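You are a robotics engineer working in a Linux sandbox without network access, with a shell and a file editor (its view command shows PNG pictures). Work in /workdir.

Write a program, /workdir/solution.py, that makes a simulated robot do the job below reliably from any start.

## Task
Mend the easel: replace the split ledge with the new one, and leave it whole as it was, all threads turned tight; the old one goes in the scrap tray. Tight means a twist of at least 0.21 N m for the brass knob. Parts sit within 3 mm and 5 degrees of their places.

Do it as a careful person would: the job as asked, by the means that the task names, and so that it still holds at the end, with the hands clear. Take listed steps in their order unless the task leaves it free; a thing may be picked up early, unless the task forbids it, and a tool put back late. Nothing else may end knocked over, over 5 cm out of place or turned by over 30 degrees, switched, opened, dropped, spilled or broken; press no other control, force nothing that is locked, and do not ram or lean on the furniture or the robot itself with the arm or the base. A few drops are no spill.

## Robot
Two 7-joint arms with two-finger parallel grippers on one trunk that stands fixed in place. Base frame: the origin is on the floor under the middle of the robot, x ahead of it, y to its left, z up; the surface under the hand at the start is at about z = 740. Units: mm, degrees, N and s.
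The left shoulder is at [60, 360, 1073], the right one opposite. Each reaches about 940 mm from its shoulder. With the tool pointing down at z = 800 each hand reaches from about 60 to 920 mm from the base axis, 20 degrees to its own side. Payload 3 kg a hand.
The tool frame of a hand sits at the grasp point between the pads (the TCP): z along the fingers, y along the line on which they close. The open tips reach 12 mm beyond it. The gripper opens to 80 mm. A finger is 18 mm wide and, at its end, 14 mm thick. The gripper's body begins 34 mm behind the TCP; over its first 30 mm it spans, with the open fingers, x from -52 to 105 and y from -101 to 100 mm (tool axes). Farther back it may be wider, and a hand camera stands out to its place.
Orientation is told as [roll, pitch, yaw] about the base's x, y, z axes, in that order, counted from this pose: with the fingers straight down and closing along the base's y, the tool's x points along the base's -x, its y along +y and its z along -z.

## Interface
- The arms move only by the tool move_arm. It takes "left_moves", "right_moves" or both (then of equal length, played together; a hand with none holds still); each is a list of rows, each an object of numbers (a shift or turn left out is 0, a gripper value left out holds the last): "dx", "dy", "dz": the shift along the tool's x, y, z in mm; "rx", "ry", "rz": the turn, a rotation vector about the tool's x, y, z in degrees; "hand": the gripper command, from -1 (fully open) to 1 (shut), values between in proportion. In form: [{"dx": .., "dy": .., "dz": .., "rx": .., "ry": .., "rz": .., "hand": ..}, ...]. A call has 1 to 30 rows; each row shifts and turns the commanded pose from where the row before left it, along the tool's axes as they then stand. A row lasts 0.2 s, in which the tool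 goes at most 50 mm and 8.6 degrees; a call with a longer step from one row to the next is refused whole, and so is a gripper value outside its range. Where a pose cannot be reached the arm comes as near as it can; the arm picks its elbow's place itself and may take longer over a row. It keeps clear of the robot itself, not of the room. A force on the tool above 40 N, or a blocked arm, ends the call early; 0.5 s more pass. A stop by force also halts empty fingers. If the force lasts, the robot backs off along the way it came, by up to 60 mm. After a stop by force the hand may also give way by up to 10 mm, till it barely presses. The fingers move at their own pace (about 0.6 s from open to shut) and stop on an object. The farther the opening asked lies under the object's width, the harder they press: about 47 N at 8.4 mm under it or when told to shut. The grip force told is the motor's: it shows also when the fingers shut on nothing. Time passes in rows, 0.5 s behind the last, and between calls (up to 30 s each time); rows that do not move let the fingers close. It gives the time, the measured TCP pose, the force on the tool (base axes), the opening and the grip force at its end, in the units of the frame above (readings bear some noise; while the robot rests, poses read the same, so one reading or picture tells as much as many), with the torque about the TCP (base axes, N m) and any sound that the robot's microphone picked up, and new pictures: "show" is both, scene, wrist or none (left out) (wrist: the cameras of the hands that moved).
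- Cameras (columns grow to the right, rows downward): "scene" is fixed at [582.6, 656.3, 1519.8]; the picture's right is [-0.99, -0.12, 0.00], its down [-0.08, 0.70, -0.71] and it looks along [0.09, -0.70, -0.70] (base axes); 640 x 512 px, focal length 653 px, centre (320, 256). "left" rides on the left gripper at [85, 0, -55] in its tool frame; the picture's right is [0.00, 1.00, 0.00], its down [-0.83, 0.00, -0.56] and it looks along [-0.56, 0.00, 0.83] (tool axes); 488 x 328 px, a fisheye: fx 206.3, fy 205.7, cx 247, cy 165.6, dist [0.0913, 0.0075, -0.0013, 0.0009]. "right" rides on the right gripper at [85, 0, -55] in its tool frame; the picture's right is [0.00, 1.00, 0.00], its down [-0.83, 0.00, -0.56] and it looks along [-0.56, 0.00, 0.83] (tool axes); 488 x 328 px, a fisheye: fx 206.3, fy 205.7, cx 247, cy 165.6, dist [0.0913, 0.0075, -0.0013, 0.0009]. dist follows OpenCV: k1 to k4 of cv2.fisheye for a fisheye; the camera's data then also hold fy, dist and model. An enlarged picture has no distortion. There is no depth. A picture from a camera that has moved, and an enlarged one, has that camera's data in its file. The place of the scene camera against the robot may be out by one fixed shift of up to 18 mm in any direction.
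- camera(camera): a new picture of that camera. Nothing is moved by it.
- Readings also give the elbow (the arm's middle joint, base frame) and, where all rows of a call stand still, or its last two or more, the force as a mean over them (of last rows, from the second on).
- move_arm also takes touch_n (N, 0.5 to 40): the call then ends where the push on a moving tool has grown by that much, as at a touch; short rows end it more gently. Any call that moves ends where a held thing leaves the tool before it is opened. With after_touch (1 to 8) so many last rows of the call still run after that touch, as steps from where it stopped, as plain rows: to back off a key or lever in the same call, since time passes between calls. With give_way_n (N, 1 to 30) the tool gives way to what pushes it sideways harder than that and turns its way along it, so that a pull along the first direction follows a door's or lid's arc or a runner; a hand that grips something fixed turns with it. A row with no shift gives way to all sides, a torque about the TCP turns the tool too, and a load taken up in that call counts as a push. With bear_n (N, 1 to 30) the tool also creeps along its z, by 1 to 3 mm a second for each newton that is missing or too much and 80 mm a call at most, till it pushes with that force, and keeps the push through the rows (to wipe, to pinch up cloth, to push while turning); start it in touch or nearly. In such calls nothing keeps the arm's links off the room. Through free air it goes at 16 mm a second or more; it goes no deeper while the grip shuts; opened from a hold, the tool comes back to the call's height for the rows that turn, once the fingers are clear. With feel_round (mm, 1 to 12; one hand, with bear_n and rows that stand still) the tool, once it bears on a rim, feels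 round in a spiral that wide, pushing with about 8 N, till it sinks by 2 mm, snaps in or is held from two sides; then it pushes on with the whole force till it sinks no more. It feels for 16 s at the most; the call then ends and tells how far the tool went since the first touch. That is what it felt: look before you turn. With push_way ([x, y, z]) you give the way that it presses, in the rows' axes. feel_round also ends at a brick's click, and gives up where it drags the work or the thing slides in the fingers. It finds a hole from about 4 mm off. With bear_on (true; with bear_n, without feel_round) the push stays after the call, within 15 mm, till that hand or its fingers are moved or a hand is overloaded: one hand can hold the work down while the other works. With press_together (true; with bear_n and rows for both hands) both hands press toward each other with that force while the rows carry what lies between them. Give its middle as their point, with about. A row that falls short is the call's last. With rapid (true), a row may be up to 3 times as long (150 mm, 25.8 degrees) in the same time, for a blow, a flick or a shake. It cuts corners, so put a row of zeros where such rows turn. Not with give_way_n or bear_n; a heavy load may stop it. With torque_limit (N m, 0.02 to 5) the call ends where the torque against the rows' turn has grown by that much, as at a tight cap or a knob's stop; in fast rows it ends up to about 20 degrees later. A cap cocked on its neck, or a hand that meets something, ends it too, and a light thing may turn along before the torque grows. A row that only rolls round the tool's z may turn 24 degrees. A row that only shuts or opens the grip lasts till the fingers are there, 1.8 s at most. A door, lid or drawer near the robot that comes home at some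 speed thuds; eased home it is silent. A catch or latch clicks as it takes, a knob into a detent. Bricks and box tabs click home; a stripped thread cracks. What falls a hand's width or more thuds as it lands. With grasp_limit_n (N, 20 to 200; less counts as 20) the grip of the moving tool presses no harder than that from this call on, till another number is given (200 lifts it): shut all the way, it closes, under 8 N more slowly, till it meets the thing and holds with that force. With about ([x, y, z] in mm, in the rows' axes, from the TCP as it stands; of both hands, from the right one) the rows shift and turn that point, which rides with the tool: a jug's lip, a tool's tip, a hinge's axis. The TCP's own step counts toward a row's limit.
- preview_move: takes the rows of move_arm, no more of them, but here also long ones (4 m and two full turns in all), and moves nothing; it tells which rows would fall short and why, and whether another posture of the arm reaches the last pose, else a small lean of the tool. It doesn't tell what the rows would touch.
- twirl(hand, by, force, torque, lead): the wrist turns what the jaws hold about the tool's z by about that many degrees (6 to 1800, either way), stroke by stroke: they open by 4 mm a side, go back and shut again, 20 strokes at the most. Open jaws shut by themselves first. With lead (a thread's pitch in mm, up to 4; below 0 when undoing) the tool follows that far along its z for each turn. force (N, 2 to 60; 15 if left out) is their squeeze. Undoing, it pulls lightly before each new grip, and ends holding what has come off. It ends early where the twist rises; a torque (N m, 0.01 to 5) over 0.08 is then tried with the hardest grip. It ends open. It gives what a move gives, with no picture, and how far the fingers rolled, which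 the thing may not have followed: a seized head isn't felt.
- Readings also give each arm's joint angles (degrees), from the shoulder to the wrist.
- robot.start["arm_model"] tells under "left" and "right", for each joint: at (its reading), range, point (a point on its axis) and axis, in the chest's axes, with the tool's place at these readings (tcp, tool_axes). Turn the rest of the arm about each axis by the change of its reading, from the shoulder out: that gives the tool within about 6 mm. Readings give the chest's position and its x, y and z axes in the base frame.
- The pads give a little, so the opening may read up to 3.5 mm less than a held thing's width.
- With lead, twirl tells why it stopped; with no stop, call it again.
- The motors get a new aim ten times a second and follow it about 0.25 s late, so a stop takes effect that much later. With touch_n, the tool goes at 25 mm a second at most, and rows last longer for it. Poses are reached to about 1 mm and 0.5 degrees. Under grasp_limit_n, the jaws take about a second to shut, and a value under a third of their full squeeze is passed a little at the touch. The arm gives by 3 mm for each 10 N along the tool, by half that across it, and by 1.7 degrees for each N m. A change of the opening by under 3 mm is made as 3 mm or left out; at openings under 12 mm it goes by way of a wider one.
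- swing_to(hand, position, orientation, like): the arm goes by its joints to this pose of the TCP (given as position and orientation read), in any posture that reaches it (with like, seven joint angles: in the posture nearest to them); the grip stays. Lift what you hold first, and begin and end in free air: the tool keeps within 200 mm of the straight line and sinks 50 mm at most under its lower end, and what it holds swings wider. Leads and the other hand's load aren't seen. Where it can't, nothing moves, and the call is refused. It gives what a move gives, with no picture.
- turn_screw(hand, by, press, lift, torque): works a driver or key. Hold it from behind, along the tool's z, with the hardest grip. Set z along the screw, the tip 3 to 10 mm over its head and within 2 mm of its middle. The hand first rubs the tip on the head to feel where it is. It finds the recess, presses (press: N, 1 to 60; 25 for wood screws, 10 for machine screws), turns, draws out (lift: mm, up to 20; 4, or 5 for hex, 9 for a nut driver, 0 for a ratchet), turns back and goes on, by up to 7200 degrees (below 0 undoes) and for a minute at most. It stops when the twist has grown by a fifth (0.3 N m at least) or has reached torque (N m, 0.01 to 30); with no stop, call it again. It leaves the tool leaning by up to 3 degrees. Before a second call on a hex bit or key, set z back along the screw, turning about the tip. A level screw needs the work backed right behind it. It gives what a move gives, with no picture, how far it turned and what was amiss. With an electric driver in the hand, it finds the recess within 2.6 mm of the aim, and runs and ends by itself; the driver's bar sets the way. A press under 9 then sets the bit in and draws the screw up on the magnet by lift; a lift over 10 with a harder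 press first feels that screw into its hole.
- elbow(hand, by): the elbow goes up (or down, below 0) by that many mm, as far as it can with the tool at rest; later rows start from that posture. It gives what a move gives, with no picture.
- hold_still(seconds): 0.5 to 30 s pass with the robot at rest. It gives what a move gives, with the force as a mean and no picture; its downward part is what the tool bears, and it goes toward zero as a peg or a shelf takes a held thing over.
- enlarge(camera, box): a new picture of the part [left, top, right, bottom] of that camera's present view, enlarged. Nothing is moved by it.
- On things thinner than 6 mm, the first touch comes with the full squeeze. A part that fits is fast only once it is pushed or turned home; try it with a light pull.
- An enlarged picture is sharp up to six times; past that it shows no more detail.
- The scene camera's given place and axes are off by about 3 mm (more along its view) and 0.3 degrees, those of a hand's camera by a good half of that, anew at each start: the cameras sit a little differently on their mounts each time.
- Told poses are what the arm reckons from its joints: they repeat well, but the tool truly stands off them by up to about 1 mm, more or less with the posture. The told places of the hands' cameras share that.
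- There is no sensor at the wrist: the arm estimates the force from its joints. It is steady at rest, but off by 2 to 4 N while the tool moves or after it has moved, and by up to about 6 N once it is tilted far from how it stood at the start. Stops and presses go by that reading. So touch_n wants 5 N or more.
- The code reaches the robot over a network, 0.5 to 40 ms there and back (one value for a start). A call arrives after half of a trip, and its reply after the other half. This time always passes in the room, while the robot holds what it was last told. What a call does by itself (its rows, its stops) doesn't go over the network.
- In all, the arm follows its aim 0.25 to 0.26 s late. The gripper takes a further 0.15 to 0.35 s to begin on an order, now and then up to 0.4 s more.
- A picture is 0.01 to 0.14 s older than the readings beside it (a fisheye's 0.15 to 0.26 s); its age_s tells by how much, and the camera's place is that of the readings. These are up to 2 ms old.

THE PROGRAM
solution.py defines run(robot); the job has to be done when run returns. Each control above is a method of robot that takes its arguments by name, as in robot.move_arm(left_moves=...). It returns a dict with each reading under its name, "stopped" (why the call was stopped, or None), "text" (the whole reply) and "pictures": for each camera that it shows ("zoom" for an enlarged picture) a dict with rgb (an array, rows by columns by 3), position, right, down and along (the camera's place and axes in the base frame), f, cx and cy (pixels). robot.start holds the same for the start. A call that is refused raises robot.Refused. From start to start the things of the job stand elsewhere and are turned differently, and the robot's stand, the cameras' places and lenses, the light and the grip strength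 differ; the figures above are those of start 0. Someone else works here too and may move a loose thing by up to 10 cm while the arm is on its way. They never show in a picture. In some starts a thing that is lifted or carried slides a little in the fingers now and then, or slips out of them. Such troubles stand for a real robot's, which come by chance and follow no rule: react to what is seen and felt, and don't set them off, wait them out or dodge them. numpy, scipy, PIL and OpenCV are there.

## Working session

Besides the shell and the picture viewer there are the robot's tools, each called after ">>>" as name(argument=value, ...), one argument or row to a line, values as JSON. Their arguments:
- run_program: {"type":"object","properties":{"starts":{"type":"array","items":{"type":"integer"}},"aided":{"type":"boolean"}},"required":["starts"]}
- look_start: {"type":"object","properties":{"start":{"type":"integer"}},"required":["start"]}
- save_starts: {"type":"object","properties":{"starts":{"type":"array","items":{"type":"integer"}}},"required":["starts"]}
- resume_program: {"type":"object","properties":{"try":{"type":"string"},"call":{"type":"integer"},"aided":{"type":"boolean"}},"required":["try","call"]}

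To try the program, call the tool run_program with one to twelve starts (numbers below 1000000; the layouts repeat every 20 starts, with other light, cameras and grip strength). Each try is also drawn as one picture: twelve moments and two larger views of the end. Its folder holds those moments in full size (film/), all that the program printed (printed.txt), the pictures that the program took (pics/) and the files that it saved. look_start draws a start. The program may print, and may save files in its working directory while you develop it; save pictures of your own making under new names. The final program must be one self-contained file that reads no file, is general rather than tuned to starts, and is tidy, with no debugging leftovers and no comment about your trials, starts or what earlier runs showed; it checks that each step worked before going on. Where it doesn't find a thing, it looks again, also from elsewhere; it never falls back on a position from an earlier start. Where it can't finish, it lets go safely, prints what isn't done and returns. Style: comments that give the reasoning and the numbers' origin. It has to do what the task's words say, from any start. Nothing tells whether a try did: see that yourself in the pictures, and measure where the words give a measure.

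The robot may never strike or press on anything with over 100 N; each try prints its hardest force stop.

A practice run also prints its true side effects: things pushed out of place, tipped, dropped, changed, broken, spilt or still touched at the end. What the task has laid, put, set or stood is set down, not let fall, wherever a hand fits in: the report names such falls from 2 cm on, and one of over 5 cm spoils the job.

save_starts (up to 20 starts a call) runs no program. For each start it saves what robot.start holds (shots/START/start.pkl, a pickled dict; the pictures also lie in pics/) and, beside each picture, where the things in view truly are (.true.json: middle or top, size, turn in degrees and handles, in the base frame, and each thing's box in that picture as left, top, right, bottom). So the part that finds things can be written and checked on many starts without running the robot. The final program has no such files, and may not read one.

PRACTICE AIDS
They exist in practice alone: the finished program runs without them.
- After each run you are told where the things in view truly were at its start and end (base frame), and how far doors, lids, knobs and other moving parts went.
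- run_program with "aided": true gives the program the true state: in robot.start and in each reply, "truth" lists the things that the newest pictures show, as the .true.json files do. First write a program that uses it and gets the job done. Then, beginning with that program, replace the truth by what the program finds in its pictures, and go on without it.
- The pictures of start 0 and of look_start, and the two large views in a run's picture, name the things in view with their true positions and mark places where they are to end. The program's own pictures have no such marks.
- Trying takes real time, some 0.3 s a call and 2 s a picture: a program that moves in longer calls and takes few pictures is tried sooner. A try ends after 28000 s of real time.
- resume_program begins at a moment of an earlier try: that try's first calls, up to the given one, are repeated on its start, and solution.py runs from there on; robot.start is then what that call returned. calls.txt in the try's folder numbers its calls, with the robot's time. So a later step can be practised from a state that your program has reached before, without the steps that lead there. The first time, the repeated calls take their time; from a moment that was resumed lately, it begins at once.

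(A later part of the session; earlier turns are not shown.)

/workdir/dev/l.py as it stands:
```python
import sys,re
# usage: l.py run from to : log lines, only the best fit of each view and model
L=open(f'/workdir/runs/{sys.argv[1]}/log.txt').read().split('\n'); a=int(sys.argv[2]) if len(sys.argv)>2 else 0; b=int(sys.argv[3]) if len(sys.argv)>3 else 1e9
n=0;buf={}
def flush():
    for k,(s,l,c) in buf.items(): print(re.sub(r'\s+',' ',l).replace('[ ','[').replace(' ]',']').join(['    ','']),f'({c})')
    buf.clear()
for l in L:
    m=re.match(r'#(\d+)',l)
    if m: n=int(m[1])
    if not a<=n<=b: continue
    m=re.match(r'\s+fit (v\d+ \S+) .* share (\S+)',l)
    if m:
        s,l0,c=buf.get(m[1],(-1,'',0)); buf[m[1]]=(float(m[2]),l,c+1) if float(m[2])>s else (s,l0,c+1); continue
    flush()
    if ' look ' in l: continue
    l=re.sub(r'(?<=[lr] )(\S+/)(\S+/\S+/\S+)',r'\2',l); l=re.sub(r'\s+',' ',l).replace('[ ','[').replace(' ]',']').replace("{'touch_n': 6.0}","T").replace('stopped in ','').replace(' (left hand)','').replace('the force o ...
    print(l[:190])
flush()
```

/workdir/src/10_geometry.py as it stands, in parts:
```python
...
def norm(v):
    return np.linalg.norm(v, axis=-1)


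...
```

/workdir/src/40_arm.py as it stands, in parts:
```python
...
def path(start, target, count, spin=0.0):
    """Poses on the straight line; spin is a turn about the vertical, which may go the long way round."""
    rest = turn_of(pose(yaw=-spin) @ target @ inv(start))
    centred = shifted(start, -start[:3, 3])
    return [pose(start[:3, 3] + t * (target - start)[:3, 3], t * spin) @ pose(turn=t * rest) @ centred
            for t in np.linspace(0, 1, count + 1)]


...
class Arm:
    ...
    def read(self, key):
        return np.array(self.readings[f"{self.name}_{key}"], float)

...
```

```bash
cd /workdir/runs; python3 - <<'E'
import re,glob,os,numpy as np
for d in sorted(glob.glob('0*_start*')):
    if not os.path.exists(d+'/log.txt') or int(d[:3])<14: continue
    L=[l for l in open(d+'/log.txt').read().split('\n')]
    t0=None;dist=0;last=None;drop=False;name=''
    for i,l in enumerate(L):
        if l.startswith('== ') and len(l.split())>2 and l.split()[1] in('take_off','put_on','scrap','screw_on'): name=l[3:]
        if l.startswith('DROP'): drop=True
        m=re.match(r'#(\d+) (\d+)s (.) (\S*).*?\[\s*(\S+)\s+(\S+)\s+(\S+?)\s*\] \[.* w(\S+) g(\S+)',l)
        if not m: continue
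        try: p=np.array([float(m[k]) for k in (5,6,7)])
        except: continue
        if 'clasp' in m[4] : t0=int(m[2]);dist=0;last=p;drop=False;z0=p[2]
        elif last is not None: dist+=np.linalg.norm(p-last);last=p
        if 'left the tool' in l and not drop and not any(x.startswith('DROP') for x in L[i-3:i+4]):
            thud=any('thud' in x for x in L[i:i+3])
            print(d,name,'| dt',int(m[2])-t0,'dist',round(dist),'z0',round(z0-749),'z',round(p[2]-749),'w',m[8],'thud' if thud else '',m[4].split('/')[-5:-2])
E
```

```text
014_start14 take_off left knob | dt 10 dist 522 z0 215 z 58 w 0.0  ['take_off', 'park', 'set_down']
015_start14 take_off left knob | dt 10 dist 510 z0 210 z 71 w 0.0  ['park', 'set_down', 'go']
015_start4 take_off left knob | dt 11 dist 501 z0 210 z 68 w 2.4  ['park', 'set_down', 'go']
015_start4 put_on new ledge | dt 2 dist 51 z0 27 z 78 w 19.2  ['pick', 'lift', 'withdraw']
015_start4 put_on canvas | dt 2 dist 50 z0 83 z 133 w 0.0  ['pick', 'lift', 'withdraw']
021_start10 screw_on right knob | dt 13 dist 12 z0 204 z 207 w 0.0  ['screw_on']
021_start15 screw_on left knob | dt 3 dist 210 z0 19 z 229 w 0.0 thud ['line_up', 'see_easel', 'go']
024_start13 take_off crown bar | dt 6 dist 270 z0 185 z 229 w 0.0 thud ['park', 'set_down', 'go']
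024_start16 scrap split ledge | dt 72 dist 1503 z0 62 z 208 w 0.0  ['overview', 'hover', 'go']
026_start16 scrap split ledge | dt 2 dist 44 z0 62 z 106 w 0.0  ['pick', 'lift', 'draw_off']
029_start2 take_off right knob | dt 10 dist 595 z0 209 z 96 w 0.0  ['set_down', 'go', 'travel']
029_start2 put_on canvas holder | dt 3 dist 164 z0 22 z 186 w 31.5 thud ['go_to_look', 'go', 'travel']
029_start24 screw_on right knob | dt 2 dist 49 z0 20 z 69 w 0.0  ['lift', 'withdraw', 'rise']
029_start4 put_on crown bar | dt 4 dist 304 z0 14 z 216 w 0.0 thud ['go_to_look', 'go', 'travel']
030_start101 scrap split ledge | dt 3 dist 73 z0 62 z 135 w 0.0  ['draw_off', 'feel_to', 'move']
034_start108 take_off right knob | dt 6 dist 70 z0 17 z 70 w 0.0  ['go', 'travel', 'move']
034_start108 put_on new ledge | dt 5 dist 317 z0 28 z 243 w 9.2 thud ['go', 'travel', 'move']
034_start114 take_off left knob | dt 3 dist 228 z0 19 z 69 w 0.0  ['go', 'travel', 'move']
034_start114 take_off canvas holder | dt 3 dist 142 z0 21 z 72 w 37.3  ['go', 'travel', 'move']
034_start114 scrap split ledge | dt 3 dist 69 z0 64 z 133 w 0.0  ['draw_off', 'feel_to', 'move']
034_start117 take_off right knob | dt 1 dist 49 z0 14 z 63 w 0.0  ['withdraw', 'rise', 'move']
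034_start117 take_off right knob | dt 1 dist 51 z0 16 z 66 w 0.0  ['withdraw', 'rise', 'move']
034_start117 put_on canvas | dt 5 dist 370 z0 71 z 285 w 0.0 thud ['go', 'travel', 'move']
034_start119 take_off right knob | dt 7 dist 65 z0 16 z 70 w 0.0  ['go', 'travel', 'move']
034_start119 take_off canvas | dt 44 dist 578 z0 64 z 226 w 29.3 thud ['go', 'travel', 'move']
```

View /workdir/runs/034_start117/film.png

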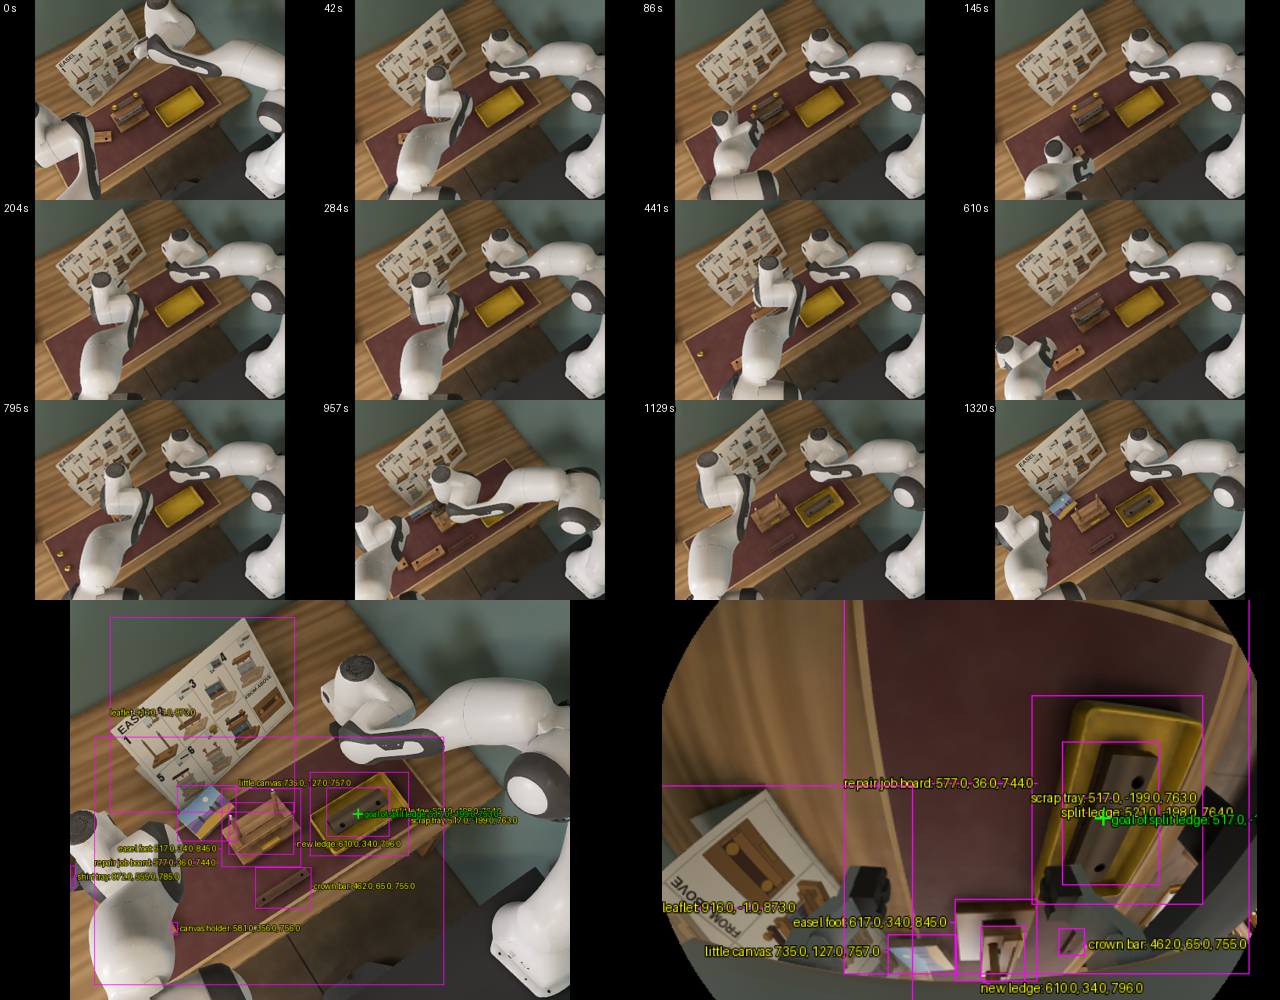

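```bash
cd /workdir/dev; cat f.py; grep "fit v550" ../runs/034_start114/log.txt | sed -E 's/ +/ /g' | cut -c1-120 | head -8;  c() { python3 l.py $1 $2 $3 | sed 's#/_play/_call2##; s#/_call2##' | cut -c1-${4:-175}; }; c 034_start108 551 690 | grep "confirm\|fit v.*LEDGE" | head -40
```

```text
# usage: f.py run cols n [n ...]   draws the best fit per model on those views
from v import *
import pickle
def views(run):
    d='/workdir/runs/'+run; fits=pickle.load(open(d+'/fits.pkl','rb')); return d,fits
def mkview(d,f):
    p=dict(right=f['frame'][:3,0],down=f['frame'][:3,1],along=f['frame'][:3,2],position=f['frame'][:3,3],f=f['focal'][0],cx=f['centre'][0],cy=f['centre'][1],rgb=np.array(Image.open(f"{d}/v{f['n']:04d}.png").convert('RGB')))
    return View(p,[(globals()[s] if isinstance(s,str) else Shape(boxes=s.reshape(-1,6),spacing=50.),B,m) for s,B,m in f['blockers']])
def mkmodel(f): return [(globals()[s],o) for s,o in f['model']]
if __name__=='__main__':
    ims=[];cols=int(sys.argv[1]);k=float(os.environ.get('K',1.3))
    for a in sys.argv[2:]:
        if not a.isdigit(): d,fits=views(a); continue
        fs=[f for f in fits if f['n']==int(a)]; best={}
        for f in fs:
            key=tuple(s for s,_ in f['model'])
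            if key not in best or f['share']>best[key]['share']: best[key]=f
        v=mkview(d,fs[0]); im=draw(v,[(mkmodel(f),f['T']) for f in best.values()] if not os.environ.get('RAW') else [],k)
        cv2.putText(im,a+' '+' '.join(f"{f['share']:.2f}" for f in best.values()),(5,20),0,.6,(255,255,0),2); ims.append(im)
    sheet(ims,cols)
 fit v550 LEDGE [524.46 31.34 786.8 ] [1.02 3.65 1.02] share 0.55 moved [-0.14 -1.11 0.37]
 fit v550 LEDGE [525.95 26.59 787.34] [ 0.06 -1.7 0.81] share 0.46 moved [0.24 0.49 2. ]
 fit v550 LEDGE [521.48 25.99 789.14] [-2.54 7.89 -1.88] share 0.21 moved [ 1.78 -0.11 3.79]
 fit v550 LEDGE [524.8 31.13 788.48] [-0.19 2.77 0.98] share 0.54 moved [ 1.09 -0.98 3.14]
 fit v550 LEDGE [473.93 25.86 797.94] [-0.53 96.59 0.37] share 0.42 moved [-6.78 -0.25 -0.41]
 fit v550 LEDGE [474.55 10.47 798.88] [-3.02 96.51 -0.65] share 0.41 moved [-4.16 0.36 0.53]
 fit v550 LEDGE [473.8 18.85 798.91] [-2.95 97.47 -0.53] share 0.41 moved [-4.9 2.75 0.56]
 fit v550 LEDGE [525.5 26.63 805.43] [177.96 1.29 -24.58] share 0.63 moved [ 0.79 0.52 -1.92]
     fit v553 LEDGE [647.79 36.8 783.33] [179.96 -0.11 1.25] share 0.70 moved [-0.42 -0.03 -3.67] (138)
     fit v555 LEDGE [647.31 37.89 777.47] [179.03 0.37 2.01] share 0.40 moved [-0.48 1.1 -5.86] (20)
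 confirm new ledge guess [-22.84 4.86 34.03] [179.96 -0.25 1.25] -> [-48.53 3.2 24.84] [0.15 179.75 -1.27] share 0.00 borne True
     fit v562 LEDGE [665.51 115.06 835.13] [91.99 2.26 -2.06] share 0.34 moved [0.21 -0.02 -1.15] (20)
 confirm new ledge guess [-8.61 85.12 94.95] [89.79 0.15 -0.04] -> [-4.99 83.1 85.83] [91.99 2.19 -2.13] share 0.00 borne True
     fit v566 LEDGE [684.99 37.36 784.6] [0.47 -178.75 -0.13] share 0.60 moved [0.22 0.02 -2.4] (140)
     fit v568 LEDGE [683.7 37.75 774.74] [-2.68 -175.73 4.92] share 0.35 moved [2.95 -3.69 -8.98] (20)
 confirm new ledge guess [13.88 4.85 35.3] [0.25 -178.75 -0.13] -> [13.33 4.8 23.27] [-3.75 -176.45 6.68] share 0.00 borne True
     fit v574 LEDGE [628.79 43.3 773.77] [-132.97 -5.53 117.39] share 0.36 moved [4.87 0.18 -1.46] (20)
 confirm new ledge guess [-41.4 4.7 34.84] [-0.21 178.92 -0.05] -> [-42.2 10.79 24.08] [-133.02 -5.02 117.41] share 0.00 borne True
     fit v580 LEDGE [685.56 35.98 771.3] [-0.39 180. 0.] share 0.71 moved [1.63 -3.72 0.] (59)
     fit v583 LEDGE [624.92 35.78 763.63] [-0.06 177.76 6.71] share 0.38 moved [0.05 0.06 -1.06] (20)
 confirm new ledge guess [-23.8 2.77 22.2] [-179.92 -0.08 0.73] -> [-46.19 3.41 14.33] [0.16 177.76 6.7] share 0.00 borne False
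     fit v589 LEDGE [645.46 35.32 771.76] [179.23 0.21 12.94] share 0.56 moved [0.1 -0. -0.7] (20)
 confirm new ledge guess [-23.83 2.66 21.87] [-179.93 -0.07 0.88] -> [-25.65 2.91 22.46] [179.22 -0.02 12.94] share 0.00 borne True
     fit v595 LEDGE [643.82 117.34 829.04] [90.68 0.95 0.14] share 0.76 moved [0.02 0.62 -0.26] (60)
     fit v597 LEDGE [616.05 80.52 822.07] [-71.54 73.37 -65.34] share 0.43 moved [-5.9 -4.68 -7.23] (20)
 confirm new ledge guess [-27.09 84.92 79.74] [90.68 0.84 0.03] -> [-25.64 82.93 82.5] [91.85 -0.87 1.04] share 0.00 borne True
     fit v604 LEDGE [631.64 32.47 755.87] [132.24 -6.65 -116.73] share 0.34 moved [6.06 -1.82 -6.43] (20)
 confirm new ledge guess [-25.58 5.85 21.92] [179.85 -0.62 0.5] -> [-40.87 6.02 31.5] [0.22 -101.48 -0.37] share 0.00 borne True
     fit v611 LEDGE [724.33 81.02 829.21] [67.04 -66.9 -70.46] share 0.70 moved [-3.32 0.2 -0.09] (60)
     fit v614 LEDGE [706.31 115.48 821.18] [91.41 -1.04 1.53] share 0.38 moved [6.01 -3.5 -8.12] (20)
 confirm new ledge guess [53.33 48.41 79.91] [66.97 -67. -70.56] -> [35.39 82.91 71.87] [91.4 -1.11 1.47] share 0.00 borne True
     fit v621 LEDGE [705.97 55.91 791.43] [-126.95 0.44 -126.83] share 0.32 moved [-0.82 4.2 7.13] (20)
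 confirm new ledge guess [53.59 20.21 79.89] [-66.97 -67.16 71.27] -> [34.91 23.34 42.14] [-126.99 0.61 -126.92] share 0.00 borne True
     fit v626 LEDGE [515.79 356.92 775.33] [0.27 -174.92 -0.7] share 0.48 moved [0.34 -0.36 4.03] (60)
     fit v628 LEDGE [514.15 353.09 768.93] [143.59 -0.35 -107.7] share 0.57 moved [1.46 0.74 1.43] (20)
 confirm new ledge guess [-154.52 324.82 26.03] [0.05 -174.92 -0.71] -> [-156.18 320.99 19.63] [143.65 -0.53 -107.75] share 0.00 borne True
     fit v632 LEDGE [507.8 378.56 766.32] [0.4 174.12 -0.3] share 0.40 moved [1.28 0.5 -4.98] (20)
 confirm new ledge guess [-153.34 342.03 21.47] [179.96 0.33 -3.46] -> [-166.24 353.92 4.76] [0.59 -3.43 -0.13] share 0.00 borne True
     fit v637 LEDGE [626.52 -214.03 762.3] [126.89 0.86 -126.89] share 0.52 moved [-1.41 -3.74 0.] (52)
     fit v640 LEDGE [581.65 -199.55 772.53] [179.51 -0.6 -0.46] share 0.81 moved [-2.81 2.17 1.23] (20)
 confirm new ledge guess [-44.99 -218.57 12.59] [126.68 -2.96 -124.3] -> [-90.01 -231.69 22.81] [179.07 -0.64 0.07] share 0.00 borne True
     fit v652 LEDGE [612.96 -180.88 785.05] [143.66 0.03 108.06] share 0.45 moved [-1.77 -0.5 0.75] (20)
 confirm new ledge guess [-44.83 -235.28 14.97] [126.18 -3.16 -124.43] -> [-58.7 -213.57 35.73] [143.68 -0.16 107.95] share 0.00 borne True
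     fit v659 LEDGE [459.02 -12.38 784.24] [-133.18 0.51 -120.87] share 0.57 moved [-0.93 -0.09 -0.06] (60)
     fit v661 LEDGE [447.59 -0.95 768.68] [179.25 -0.43 14.06] share 0.51 moved [-0.32 -0.61 -2.62] (20)
 confirm new ledge guess [-212.21 -44.34 34.94] [-133.25 0.67 -120.94] -> [-223.61 -32.88 19.36] [179.22 -0.65 14.06] share 0.00 borne True
     fit v665 LEDGE [446.53 -15.91 767.82] [178.7 0.01 17.95] share 0.54 moved [-0.46 -0.01 -3.48] (20)
 confirm new ledge guess [-201.73 -64.06 16.59] [129.99 -1.18 -123.41] -> [-224.71 -47.84 18.53] [178.67 -0.21 17.94] share 0.00 borne True
```

```bash
cd /workdir/dev; c() { python3 l.py $1 $2 $3 | sed 's#/_play/_call2##; s#/_call2##' | grep -v "fit v\| ends " | cut -c1-${4:-150}; }; c 034_start117 520 572 | grep -v "^==" ; echo; c 034_start117 586 597; grep -n "thud" ../runs/034_start117/log.txt | cut -c1-20 | tr '\n' ' '; echo;  grep -n "thud" ../runs/034_start108/log.txt | cut -c1-20 | tr '\n' ' '
```

```text
#520 957s r move T [601. 26.7 956.6] [-0.1 -0.1 91.8] F[1.2 -0.8 -3.6] Tz 0.03 w29.3 g37.2 q7 -49 el[258.9 -266.9 1315.1] 
#521 958s r move T [601.3 27. 976.9] [-0.1 0. 91.8] F[0.9 -1.6 -4.1] Tz -0.11 w29.3 g36.9 q7 -49 el[254. -268.9 1320.1] 
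#522 959s r move [601.2 26.7 990.3] [-0.1 0. 91.8] F[1.2 -2. -4.4] Tz -0.04 w29.3 g37.0 q7 -50 el[249.9 -271. 1323.] 
#523 962s r move [611.6 -203.5 991.5] [0. 0.3 89.9] F[1.9 -2. -4.4] Tz -0.02 w29.3 g37.1 q7 -71 el[191.9 -337.1 1370.9] 
#524 963s r move [612.3 -203. 889.1] [-0.1 0. 90.4] F[0.3 -2.6 -3.9] Tz -0.02 w29.3 g37.6 q7 -69 el[242.1 -335.9 1343.] 
#525 966s r move [609.9 -204.3 889.3] [66.9 -0.2 90.1] F[3.3 -0.5 -3.] Tz -0.2 w29.3 g37.4 q7 -69 el[381. -303.1 1058.1] 
#526 968s r _again/_tumble [610. -204.2 889.3] [66.9 -0.2 90.1] F[3.3 -0.3 -2.3] Tz -0.18 w80.2 g0.0 q7 -69 el[381. -302.9 1059.] 
#527 969s r move [609.9 -204.1 929.6] [66.8 -0.2 90.1] F[0.8 0.5 -3.8] Tz -0.06 w80.2 g0.1 q7 -67 el[382.1 -309.9 1092.] 
#528 972s r move [612.2 -204. 929.2] [-0.1 -0.1 90.4] F[-0.3 -0.7 -2.2] Tz -0.06 w80.2 g0.0 q7 -69 el[223. -346. 1356.] 
#529 973s r move [598.2 -195.7 895.8] [-0.1 -0.1 89.9] F[0.6 -1.1 -0.6] Tz 0.09 w80.2 g0.1 q7 -66 el[233.1 -344. 1349.] 
#531 976s r move [598.6 -196.9 896.] [0. -0.2 179.9] F[0.2 -0.8 -2.3] Tz -0.01 w80.2 g0.1 q7 -150 el[241.9 -371. 1344.] 
 confirm split ledge guess [-35.21 -229.92 12.23] [1.07 66.89 -1.23] -> [-58.63 -235.64 12.18] [1.53 99.96 -1.37] share 0.00 borne True
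#533 994s r move [593.5 -196.3 964.3] [-0.1 0.1 90.1] F[1. -2.9 -4.1] Tz 0.05 w80.2 g0.0 q7 -68 el[192.8 -344.2 1370.7] 
#535 1018s r move [641.9 -201.3 880.6] [0. 0.1 90.1] F[0.9 -2.8 -0.8] Tz -0.07 w80.2 g0.0 q7 -65 el[269.1 -351.9 1323.2] 
#537 1021s r move [641.6 -201.1 880.5] [0.1 -0.2 179.7] F[2.2 -2.5 -3.8] Tz -0.07 w80.2 g0.1 q7 -147 el[279. -390.1 1313.] 
 confirm split ledge guess [2.39 -234.61 21.69] [8.64 175.88 -0.92] -> [3.12 -234.63 20.28] [-9.37 -178.87 -0.18] share 0.83 borne True
#539 1044s r set_fingers [641.6 -201. 880.6] [0.1 -0.2 179.6] F[2.1 -2.4 -3.9] Tz -0.06 w66.1 g0.2 q7 -147 el[279. -390.1 1313.] 
#540 1047s r move [642.1 -201.3 812.6] [1.1 -0.4 85.8] F[1.1 -1.9 -3.1] Tz 0.15 w66.1 g0.0 q7 -61 el[302.1 -344.9 1292.1] 
#541 1050s r move T [641.6 -200.9 769.4] [0.6 -0.2 85.9] F[1.3 0.2 -3.1] Tz 0.1 w66.1 g0.0 q7 -59 el[320.9 -340.1 1268.] 
#542 1052s r move T [641.9 -200.4 762.2] [0.8 0.3 85.4] F[0.1 -0.8 -2.8] Tz 0.24 w66.1 g0.0 q7 -58 el[323.8 -338.1 1262.9] STOP row 7 (right hand): to
#543 1053s r move T [641.9 -200.6 762.1] [0.8 0. 85.5] F[0.4 1.3 -0.4] Tz 0.34 w66.1 g0.0 q7 -58 el[323.9 -338.9 1262.9] 
#545 1054s r move T [641.8 -201. 761.6] [0.7 -0.3 86.] F[-2.3 -0.5 1.8] Tz 0.17 w65.7 g0.1 q7 -59 el[324.9 -340. 1263.] 
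#546 1056s r set_fingers [643.1 -201.5 761.5] [0.8 -0.1 85.8] F[-0.2 -1.8 0.6] Tz 0.06 w47.9 g37.4 q7 -59 el[324.9 -340. 1263.] 
#547 1057s r move [642.5 -201. 811.9] [1.2 -0.1 85.9] F[0.3 -3.1 -3.8] Tz -0.1 w47.9 g36.5 q7 -60 el[303. -344. 1291.1] 
#548 1059s r move [515.4 -200.5 963.4] [-0.2 0. 90.] F[2.1 -2.7 -5.7] Tz 0.01 w47.9 g37.1 q7 -72 el[124. -330.9 1391.9] 
 tray [516.1 -197.9 749.4] [0. 0. 0.21]
#550 1062s r move [519.8 -197.7 813.2] [0. 0.1 90.5] F[0.5 -1.7 -3.8] Tz 0.03 w47.9 g37.1 q7 -58 el[243. -339.9 1343.] 
 in hand [-0.81 0.76 -0.01] [-0. 0.41 0.]
#552 1065s r move T [520.5 -197.9 775.] [0.1 -0.5 89.9] F[0.8 -0.9 -4.8] Tz 0.05 w47.9 g38.0 q7 -56 el[271. -337.9 1321.] 
#553 1067s r move T [520.4 -199.2 765.6] [0.1 -0.5 90.4] F[0.7 -1.6 -1.9] Tz 0.12 w47.9 g36.6 q7 -56 el[277.9 -335.9 1314.9] STOP row 8 (right hand): 
#554 1068s r move T [520.3 -198.2 765.6] [0.2 -0.5 90.4] F[1.2 -1.5 -3.2] Tz 0.02 w47.9 g36.5 q7 -55 el[277.9 -335.9 1314.9] STOP row 4 (right hand): 
#555 1070s r set_fingers [520.2 -198.2 765.6] [-0.3 -0.2 89.9] F[1.6 -2.4 -2.5] Tz -0.03 w65.7 g0.1 q7 -54 el[277.1 -333.9 1316.] 
#556 1071s r move [520.4 -198.1 811.9] [-0.3 -0.2 89.9] F[2. -2.6 -3.3] Tz -0.11 w65.7 g0.0 q7 -58 el[243.9 -341.1 1342.2] 
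#557 1072s r move [518.7 -198.1 834.8] [0.2 -0.1 90.7] F[2.1 -0.3 -2.8] Tz 0.06 w65.7 g0.1 q7 -61 el[226. -342.2 1354.] 
#559 1074s r move [663.1 -263.7 890.2] [0. 0.1 90.3] F[2.4 -1.1 -3.] Tz -0.03 w65.7 g0.1 q7 -73 el[268. -368.1 1323.8] 
#560 1076s l move [480.5 243.4 847.2] [0.2 0.1 -89.9] F[-0.5 -1.8 1.6] Tz -0.2 w33.4 g0.0 q7 -71 
#562 1078s l set_fingers [480.6 243.6 847.2] [0.1 0.1 -89.9] F[-0.5 -1.9 1.6] Tz -0.2 w47.5 g0.1 q7 -71 
#563 1079s l move [479.4 243.2 811.7] [-1. 0.2 -89.5] F[-2.3 -1.3 2.1] Tz 0.04 w47.5 g0.1 q7 -68 
#564 1081s l move T [479.4 243.1 784.9] [-1.4 0.1 -89.2] F[-0.8 -0.4 3.8] Tz -0.09 w47.5 g0.0 q7 -66 
#565 1083s l move T [479.2 243.4 778.] [-1.4 0.1 -89.1] F[-0.6 -1.4 2.6] Tz -0.1 w47.5 g0.2 q7 -66 
#567 1084s l move T [480. 242. 777.4] [-0.9 0.2 -89.5] F[-2.5 -1.2 1.7] Tz -0.08 w47.5 g0.1 q7 -65 
#568 1085s l set_fingers [480.2 242.1 777.3] [-0.9 0.2 -89.4] F[-1.7 -1.1 1.2] Tz -0.05 w29.3 g37.3 q7 -65 
#569 1087s l move [479.9 241.9 827.2] [-0.9 0.2 -89.5] F[-1.5 -0.7 -0.5] Tz -0.23 w29.3 g37.1 q7 -69 
#570 1088s l move [480. 242. 930.5] [-0.9 0.2 -89.4] F[-0.1 -1.2 -1.3] Tz 0.01 w29.3 g36.8 q7 -75 
#571 1091s l move [521.5 31.7 990.9] [0. 0. -88.6] F[-1.7 0.5 -1.3] Tz -0.12 w29.3 g36.7 q7 -50 

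#587 1118s l set_fingers [700.3 153. 889.1] [0. 0. -90.1] F[0.3 -1.5 0.8] Tz 0.01 w34.2 g0.1 q7 -65 
#588 1119s l move [700.6 154.2 872.6] [0. 0. -89.6] F[-0.9 -1.7 1.9] Tz -0.02 w34.2 g0.0 q7 -64 
#589 1122s l move T [700.8 153.9 826.5] [-0.1 0.7 -89.7] F[-1.8 -1.7 2.3] Tz 0.0 w34.2 g0.0 q7 -63 
#590 1124s l move T [700.1 153.9 818.6] [-0.4 0.3 -89.2] F[-0.4 -0.8 2.8] Tz -0.02 w34.2 g0.0 q7 -63 
#592 1125s l move T [701.8 154.7 820.2] [0. 0.4 -89.1] F[-0.5 -0.1 0.] Tz -0.02 w34.2 g0.1 q7 -63 
#593 1126s l set_fingers [701.9 154.7 820.2] [0. 0.3 -89.1] F[-0.6 0. 0.3] Tz -0.03 w15.6 g36.6 q7 -63 
#594 1127s l move [701.9 154.9 869.8] [0. 0.4 -89.1] F[0.2 -0.9 -0.2] Tz -0.22 w14.8 g37.0 q7 -64 
#595 1129s l move [701.4 154.9 1034.5] [0. 0.3 -89.1] F[-0.9 -2.4 -0.3] Tz -0.03 w14.8 g37.2 q7 -66 
#596 1131s l move [572.5 66.9 1034.4] [0. 0.2 -88.4] F[-1.6 -0.9 1.1] Tz -0.13 w0.0 g27.2 q7 -55 STOP row 6: the held thing left the tool; the command
!! put_on Setback('the canvas slipped out of the fingers')
#597 1132s l set_fingers [572.4 66.5 1034.8] [0. 0.2 -88.4] F[-2.5 -1.2 0.7] Tz -0.12 w17.9 g0.2 q7 -55 
== put_on canvas
== recover left canvas
112:#46 97s l _do/_a 1321:#596 1131s l _d 
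1324:#551 1073s l _d 
```

```bash
cd /workdir/runs; python3 - <<'E'
import re,glob,os,numpy as np
tot=0
for d in sorted(glob.glob('0*_start*')):
    if not os.path.exists(d+'/log.txt') or int(d[:3])<16: continue
    L=[l for l in open(d+'/log.txt').read().split('\n')]
    name='';ws=[]
    for i,l in enumerate(L):
        if l.startswith('== ') and len(l.split())>2 and l.split()[1] in('take_off','put_on','scrap','screw_on'): name=l[3:]
        m=re.match(r'#(\d+) (\d+)s (.) (\S*).* w(\S+) g(\S+)',l)
        if m:
            n=m[1]
            if 'clasp' in m[4]: ws=[]
            ws.append(m[5])
        if l.startswith('   in hand'):
            v=np.array(re.findall(r'-?\d+\.?\d*',l),float); tot+=1
            if np.linalg.norm(v[:3])>4 or np.linalg.norm(v[3:])>4: print(d[:3],d[9:],name,'#'+n,v.round().astype(int).tolist(),' '.join(ws[:8]))
print(tot)
E
python3 ../dev/l.py 034_start108 540 551 | sed 's#/_play/_call2##; s#/_call2##' | grep -v "fit v\| ends " | cut -c1-150
```

```text
016 0 put_on new ledge #380 [0, 1, 0, 8, 0, 0] 29.2 29.2 29.2 29.2
016 14 take_off canvas #294 [1, 1, 15, 0, 0, 0] 15.7 15.1 15.1 15.1 15.1 15.1
016 4 put_on new ledge #337 [-1, 2, 0, 6, 1, 0] 29.2 29.2 29.2
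021 2 take_off canvas holder #284 [-1, 1, 4, 0, 0, 0] 47.4 46.9 46.9 46.9 46.9
024 12 take_off right knob #227 [0, -1, 8, 0, 0, 0] 26.9 26.9 26.9 26.9 26.9 26.6 26.6
024 12 take_off crown bar #247 [0, -1, 7, 0, 0, 0] 23.0 22.7 22.7 22.7 22.7
024 12 scrap split ledge #330 [-1, 0, 5, 0, 3, 0] 29.1 29.1 29.1 29.1 29.1 29.1 29.1 29.1
024 13 take_off left knob #125 [-6, 0, -4, 0, 0, 0] 26.6 26.6 26.6 26.6 26.6 26.6 26.9
024 16 scrap split ledge #345 [1, 0, 6, 0, 3, 0] 29.3 29.3 29.3 29.3 29.3 29.3 29.3 29.3
024 16 scrap split ledge #354 [1, -1, 5, 0, 2, 0] 29.3 29.3 29.3 29.3 29.3 29.3 29.3 29.3
027 21 put_on crown bar #432 [0, 0, 4, 0, 1, 0] 23.0 23.0 23.0 23.0
029 13 screw_on left knob #479 [1, -1, 7, 0, 0, 0] 26.9 26.9 26.9 26.9 26.9 33.9 26.9 26.9
029 13 screw_on right knob #700 [-1, 0, 8, 0, 0, 0] 26.9 26.9 26.9 26.9 26.9 26.9 33.9 26.9
029 2 take_off left knob #131 [0, 1, 10, 0, 0, 0] 26.9 26.9 26.9 26.9 33.8 26.2 26.7 26.7
029 2 put_on canvas holder #505 [-2, 1, 4, 0, 0, 0] 47.4 47.4 47.4 47.1
029 24 scrap split ledge #337 [-1, 0, 6, 0, 3, 0] 29.1 29.1 29.1 29.1 29.1 29.1 29.1
030 105 take_off crown bar #301 [0, -1, 6, 0, 0, 0] 23.0 23.0 23.0 23.0 22.7
034 115 put_on crown bar #656 [1, 0, 0, 0, -5, 0] 23.2 23.2 23.2 23.2 23.2 23.2 23.2 23.2
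034 115 put_on crown bar #667 [0, -1, 0, 0, -6, 0] 23.2 23.2 23.2 23.2 23.2 23.2 23.2 23.2
034 115 put_on crown bar #681 [1, -1, 0, 0, -8, 0] 23.2 23.2 23.2 23.2 23.2 23.2 23.2 23.2
034 115 put_on crown bar #694 [1, 0, 0, 0, -8, 0] 23.2 23.2 23.2 23.2 23.2 23.2 23.2 23.2
034 115 put_on crown bar #708 [1, -1, 0, 0, -9, 0] 23.2 23.2 23.2 23.2 23.2 23.2 23.2 23.2
034 115 put_on crown bar #722 [1, -1, 1, 0, -10, 0] 23.2 23.2 23.2 23.2 23.2 23.2 23.2 23.2
690
#540 1055s l move [708.9 211.9 913.1] [-0.1 0.1 -169.8] F[-1.4 -0.4 0.5] Tz 0.03 w33.8 g0.0 q7 -157 
#542 1056s l set_fingers [708.9 212. 913.3] [-0.1 0.1 -169.7] F[-1.5 -0.3 0.5] Tz 0.03 w47.8 g0.1 q7 -157 
#543 1057s l move [708.8 212. 914.9] [-0.3 0.5 -169.7] F[-1.6 0.1 0.3] Tz -0.02 w47.8 g0.0 q7 -156 
#544 1063s l move T [707.2 211.7 784.2] [-1. 0.7 -169.1] F[-0.5 -1.3 1.7] Tz 0.01 w47.8 g0.3 q7 -155 
#545 1065s l move T [708.3 212.2 778.1] [-0.6 0.9 -169.1] F[-0.3 -0.5 1.5] Tz -0.01 w47.8 g0.0 q7 -156 
#547 1066s l move T [709.2 212.6 775.9] [-0.6 0.9 -169.6] F[-0.3 -0.4 1.4] Tz 0.03 w47.8 g0.1 q7 -156 
#548 1068s l set_fingers [709.2 212.9 777.2] [-0.8 0.9 -169.6] F[-1.8 0.4 3.1] Tz 0.02 w29.2 g34.4 q7 -156 
#549 1070s l move [708.8 213.9 914.8] [-0.8 0.8 -169.7] F[0.3 0.6 0.3] Tz 0.02 w29.2 g35.2 q7 -156 
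#550 1071s l move [708.8 213.8 991.3] [-0.8 0.8 -169.7] F[0.1 -0.2 0.2] Tz -0.01 w29.2 g34.6 q7 -156 
#551 1073s l move [646.6 131.7 991.7] [-0.3 0.5 -133.8] F[-0.9 -0.2 0.3] Tz 0.05 w9.2 g0.1 q7 -112 STOP row 6: the held thing left the tool; the comma
!! put_on Setback('the new ledge slipped out of the fingers')
== put_on new ledge
== recover left new ledge
```

```bash
cd /workdir/dev; c() { python3 l.py $1 $2 $3 | sed 's#/_play/_call2##; s#/_call2##' | grep -v " ends " | cut -c1-${4:-150}; }; c 034_start115 413 424; echo; c 034_start110 184 192; K=0.8 python3 f.py 3 034_start115 411 414 034_start108 626
```

```text
     fit v411 HOLDER [398.92 310.4 772.12] [64.32 -153.32 8.85] share 0.83 moved [-3.21 1.85 8.82] (23)
     fit v411 HOLDER [399.04 310.66 772.7] [64.31 -153.32 8.85] share 0.91 moved [0.12 0.27 0.58] (1)
     fit v413 HOLDER [398.85 310.33 772.28] [64.31 -153.32 8.85] share 0.81 moved [-0.06 -0.07 0.16] (1)
 confirm canvas holder guess [-164.26 280.81 21.7] [-67.64 163.32 -3.88] -> [-162.67 282.57 22.82] [61.74 -154.28 8.52] share 0.81 borne True
#414 798s l move [406. 318.1 838.4] [0.3 0.3 -44.6] F[-1.1 -0.1 1.] Tz -0.02 w80.2 g0.1 q7 -36 
     fit v415 HOLDER [399.06 309.91 772.55] [64.51 -152.46 9.08] share 0.81 moved [0.15 -0.49 0.43] (3)
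#416 799s l set_fingers [405.9 318.1 838.5] [0.3 0.3 -44.5] F[-1.1 -0.1 1.1] Tz -0.02 w66.1 g0.0 q7 -36 
#417 801s l move [406.2 316.1 824.] [-15.5 -0.4 -44.2] F[0.4 0.4 0.1] Tz 0.03 w66.1 g0.0 q7 -62 
#418 804s l move T [406.9 317.4 777.7] [-15.5 -0.4 -44.2] F[-0.4 -0.3 1.3] Tz -0.01 w66.1 g0.0 q7 -70 
#419 805s l move T [405.3 317.6 773.7] [-15.7 0.1 -43.8] F[-0.1 -0.4 0.6] Tz 0.02 w66.1 g0.2 q7 -69 STOP row 5: touch; the commanded pose now li 
#420 806s l move T [407. 317.5 773.2] [-15.3 -0.3 -44.1] F[-0.7 -0.4 1.4] Tz 0.02 w65.7 g0.0 q7 -70 STOP row 4: touch; the commanded pose now li 
!! take_off Setback('something was in the way to the canvas holder')
#421 808s l move [406.6 317.2 823.2] [-15.4 -0.3 -44.2] F[-0.6 0.3 -0.7] Tz 0.08 w66.1 g0.1 q7 -62 
== take_off canvas holder
#422 809s l move [406.1 316.7 839.8] [0.1 0. -44.] F[-1.6 -0.6 0.1] Tz -0.02 w66.1 g0.1 q7 -36 
     fit v423 HOLDER [398.29 310.09 772.26] [64.06 -152.46 9.11] share 0.88 moved [-0.77 0.18 -0.29] (3)
#424 810s l set_fingers [406.2 316.7 839.8] [0. 0. -44.] F[-1.6 -0.6 0.1] Tz -0.02 w66.1 g0.0 q7 -36 

#184 384s l move [341. 258.6 824.2] [-0.2 -0.4 -179.3] F[1.5 3.2 1.9] Tz 0.2 w79.8 g0.0 q7 -152 
     fit v185 KNOB [345.4 259.69 745.02] [48.81 -47.31 -78.74] share 0.86 moved [1.12 -0.01 2.01] (3)
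#186 385s l set_fingers [341. 258.7 824.2] [-0.2 -0.4 -179.2] F[1.5 3.2 1.8] Tz 0.22 w44.8 g0.0 q7 -152 
#187 387s l move [330.8 259.5 811.3] [0. 0.2 -177.8] F[0.4 -0.1 1.7] Tz 0.18 w44.8 g0.0 q7 -138 
#188 388s l move T [330.7 259.4 810.2] [0. 0.2 -177.8] F[2.2 -0.8 1.7] Tz 0.18 w44.8 g0.2 q7 -140 
!! take_off Setback('the left arm fell short of its aim')
['left_joint angles: [97.7, -3.0, -85.5, 173.9, -25.7, 6.8, -140.1]', "left hand out of reach, approached as far as the arm can: row 2 (row 2: the arm
== take_off left knob
#189 394s l move [342.5 259.3 823.4] [-0.1 0.2 2.1] F[1.8 0. -0.4] Tz 0.1 w44.8 g0.0 q7 33 
     fit v190 KNOB [347.68 259.6 745.97] [48.64 -47.6 -79.21] share 0.98 moved [1.82 -0.1 0.41] (3)
#191 395s l set_fingers [342.5 259.3 823.4] [-0.1 0.2 2.] F[1.8 0.2 -0.5] Tz 0.12 w44.8 g0.1 q7 33 
#192 396s l move [332.4 259.3 811.9] [-0.1 0.2 1.] F[3. 0.2 1.5] Tz 0.18 w44.8 g0.0 q7 36 Traceback (most recent call last):
  File "/workdir/dev/f.py", line 18, in <module>
    v=mkview(d,fs[0]); im=draw(v,[(mkmodel(f),f['T']) for f in best.values()] if not os.environ.get('RAW') else [],k)
               ~~^^^
IndexError: list index out of range
```

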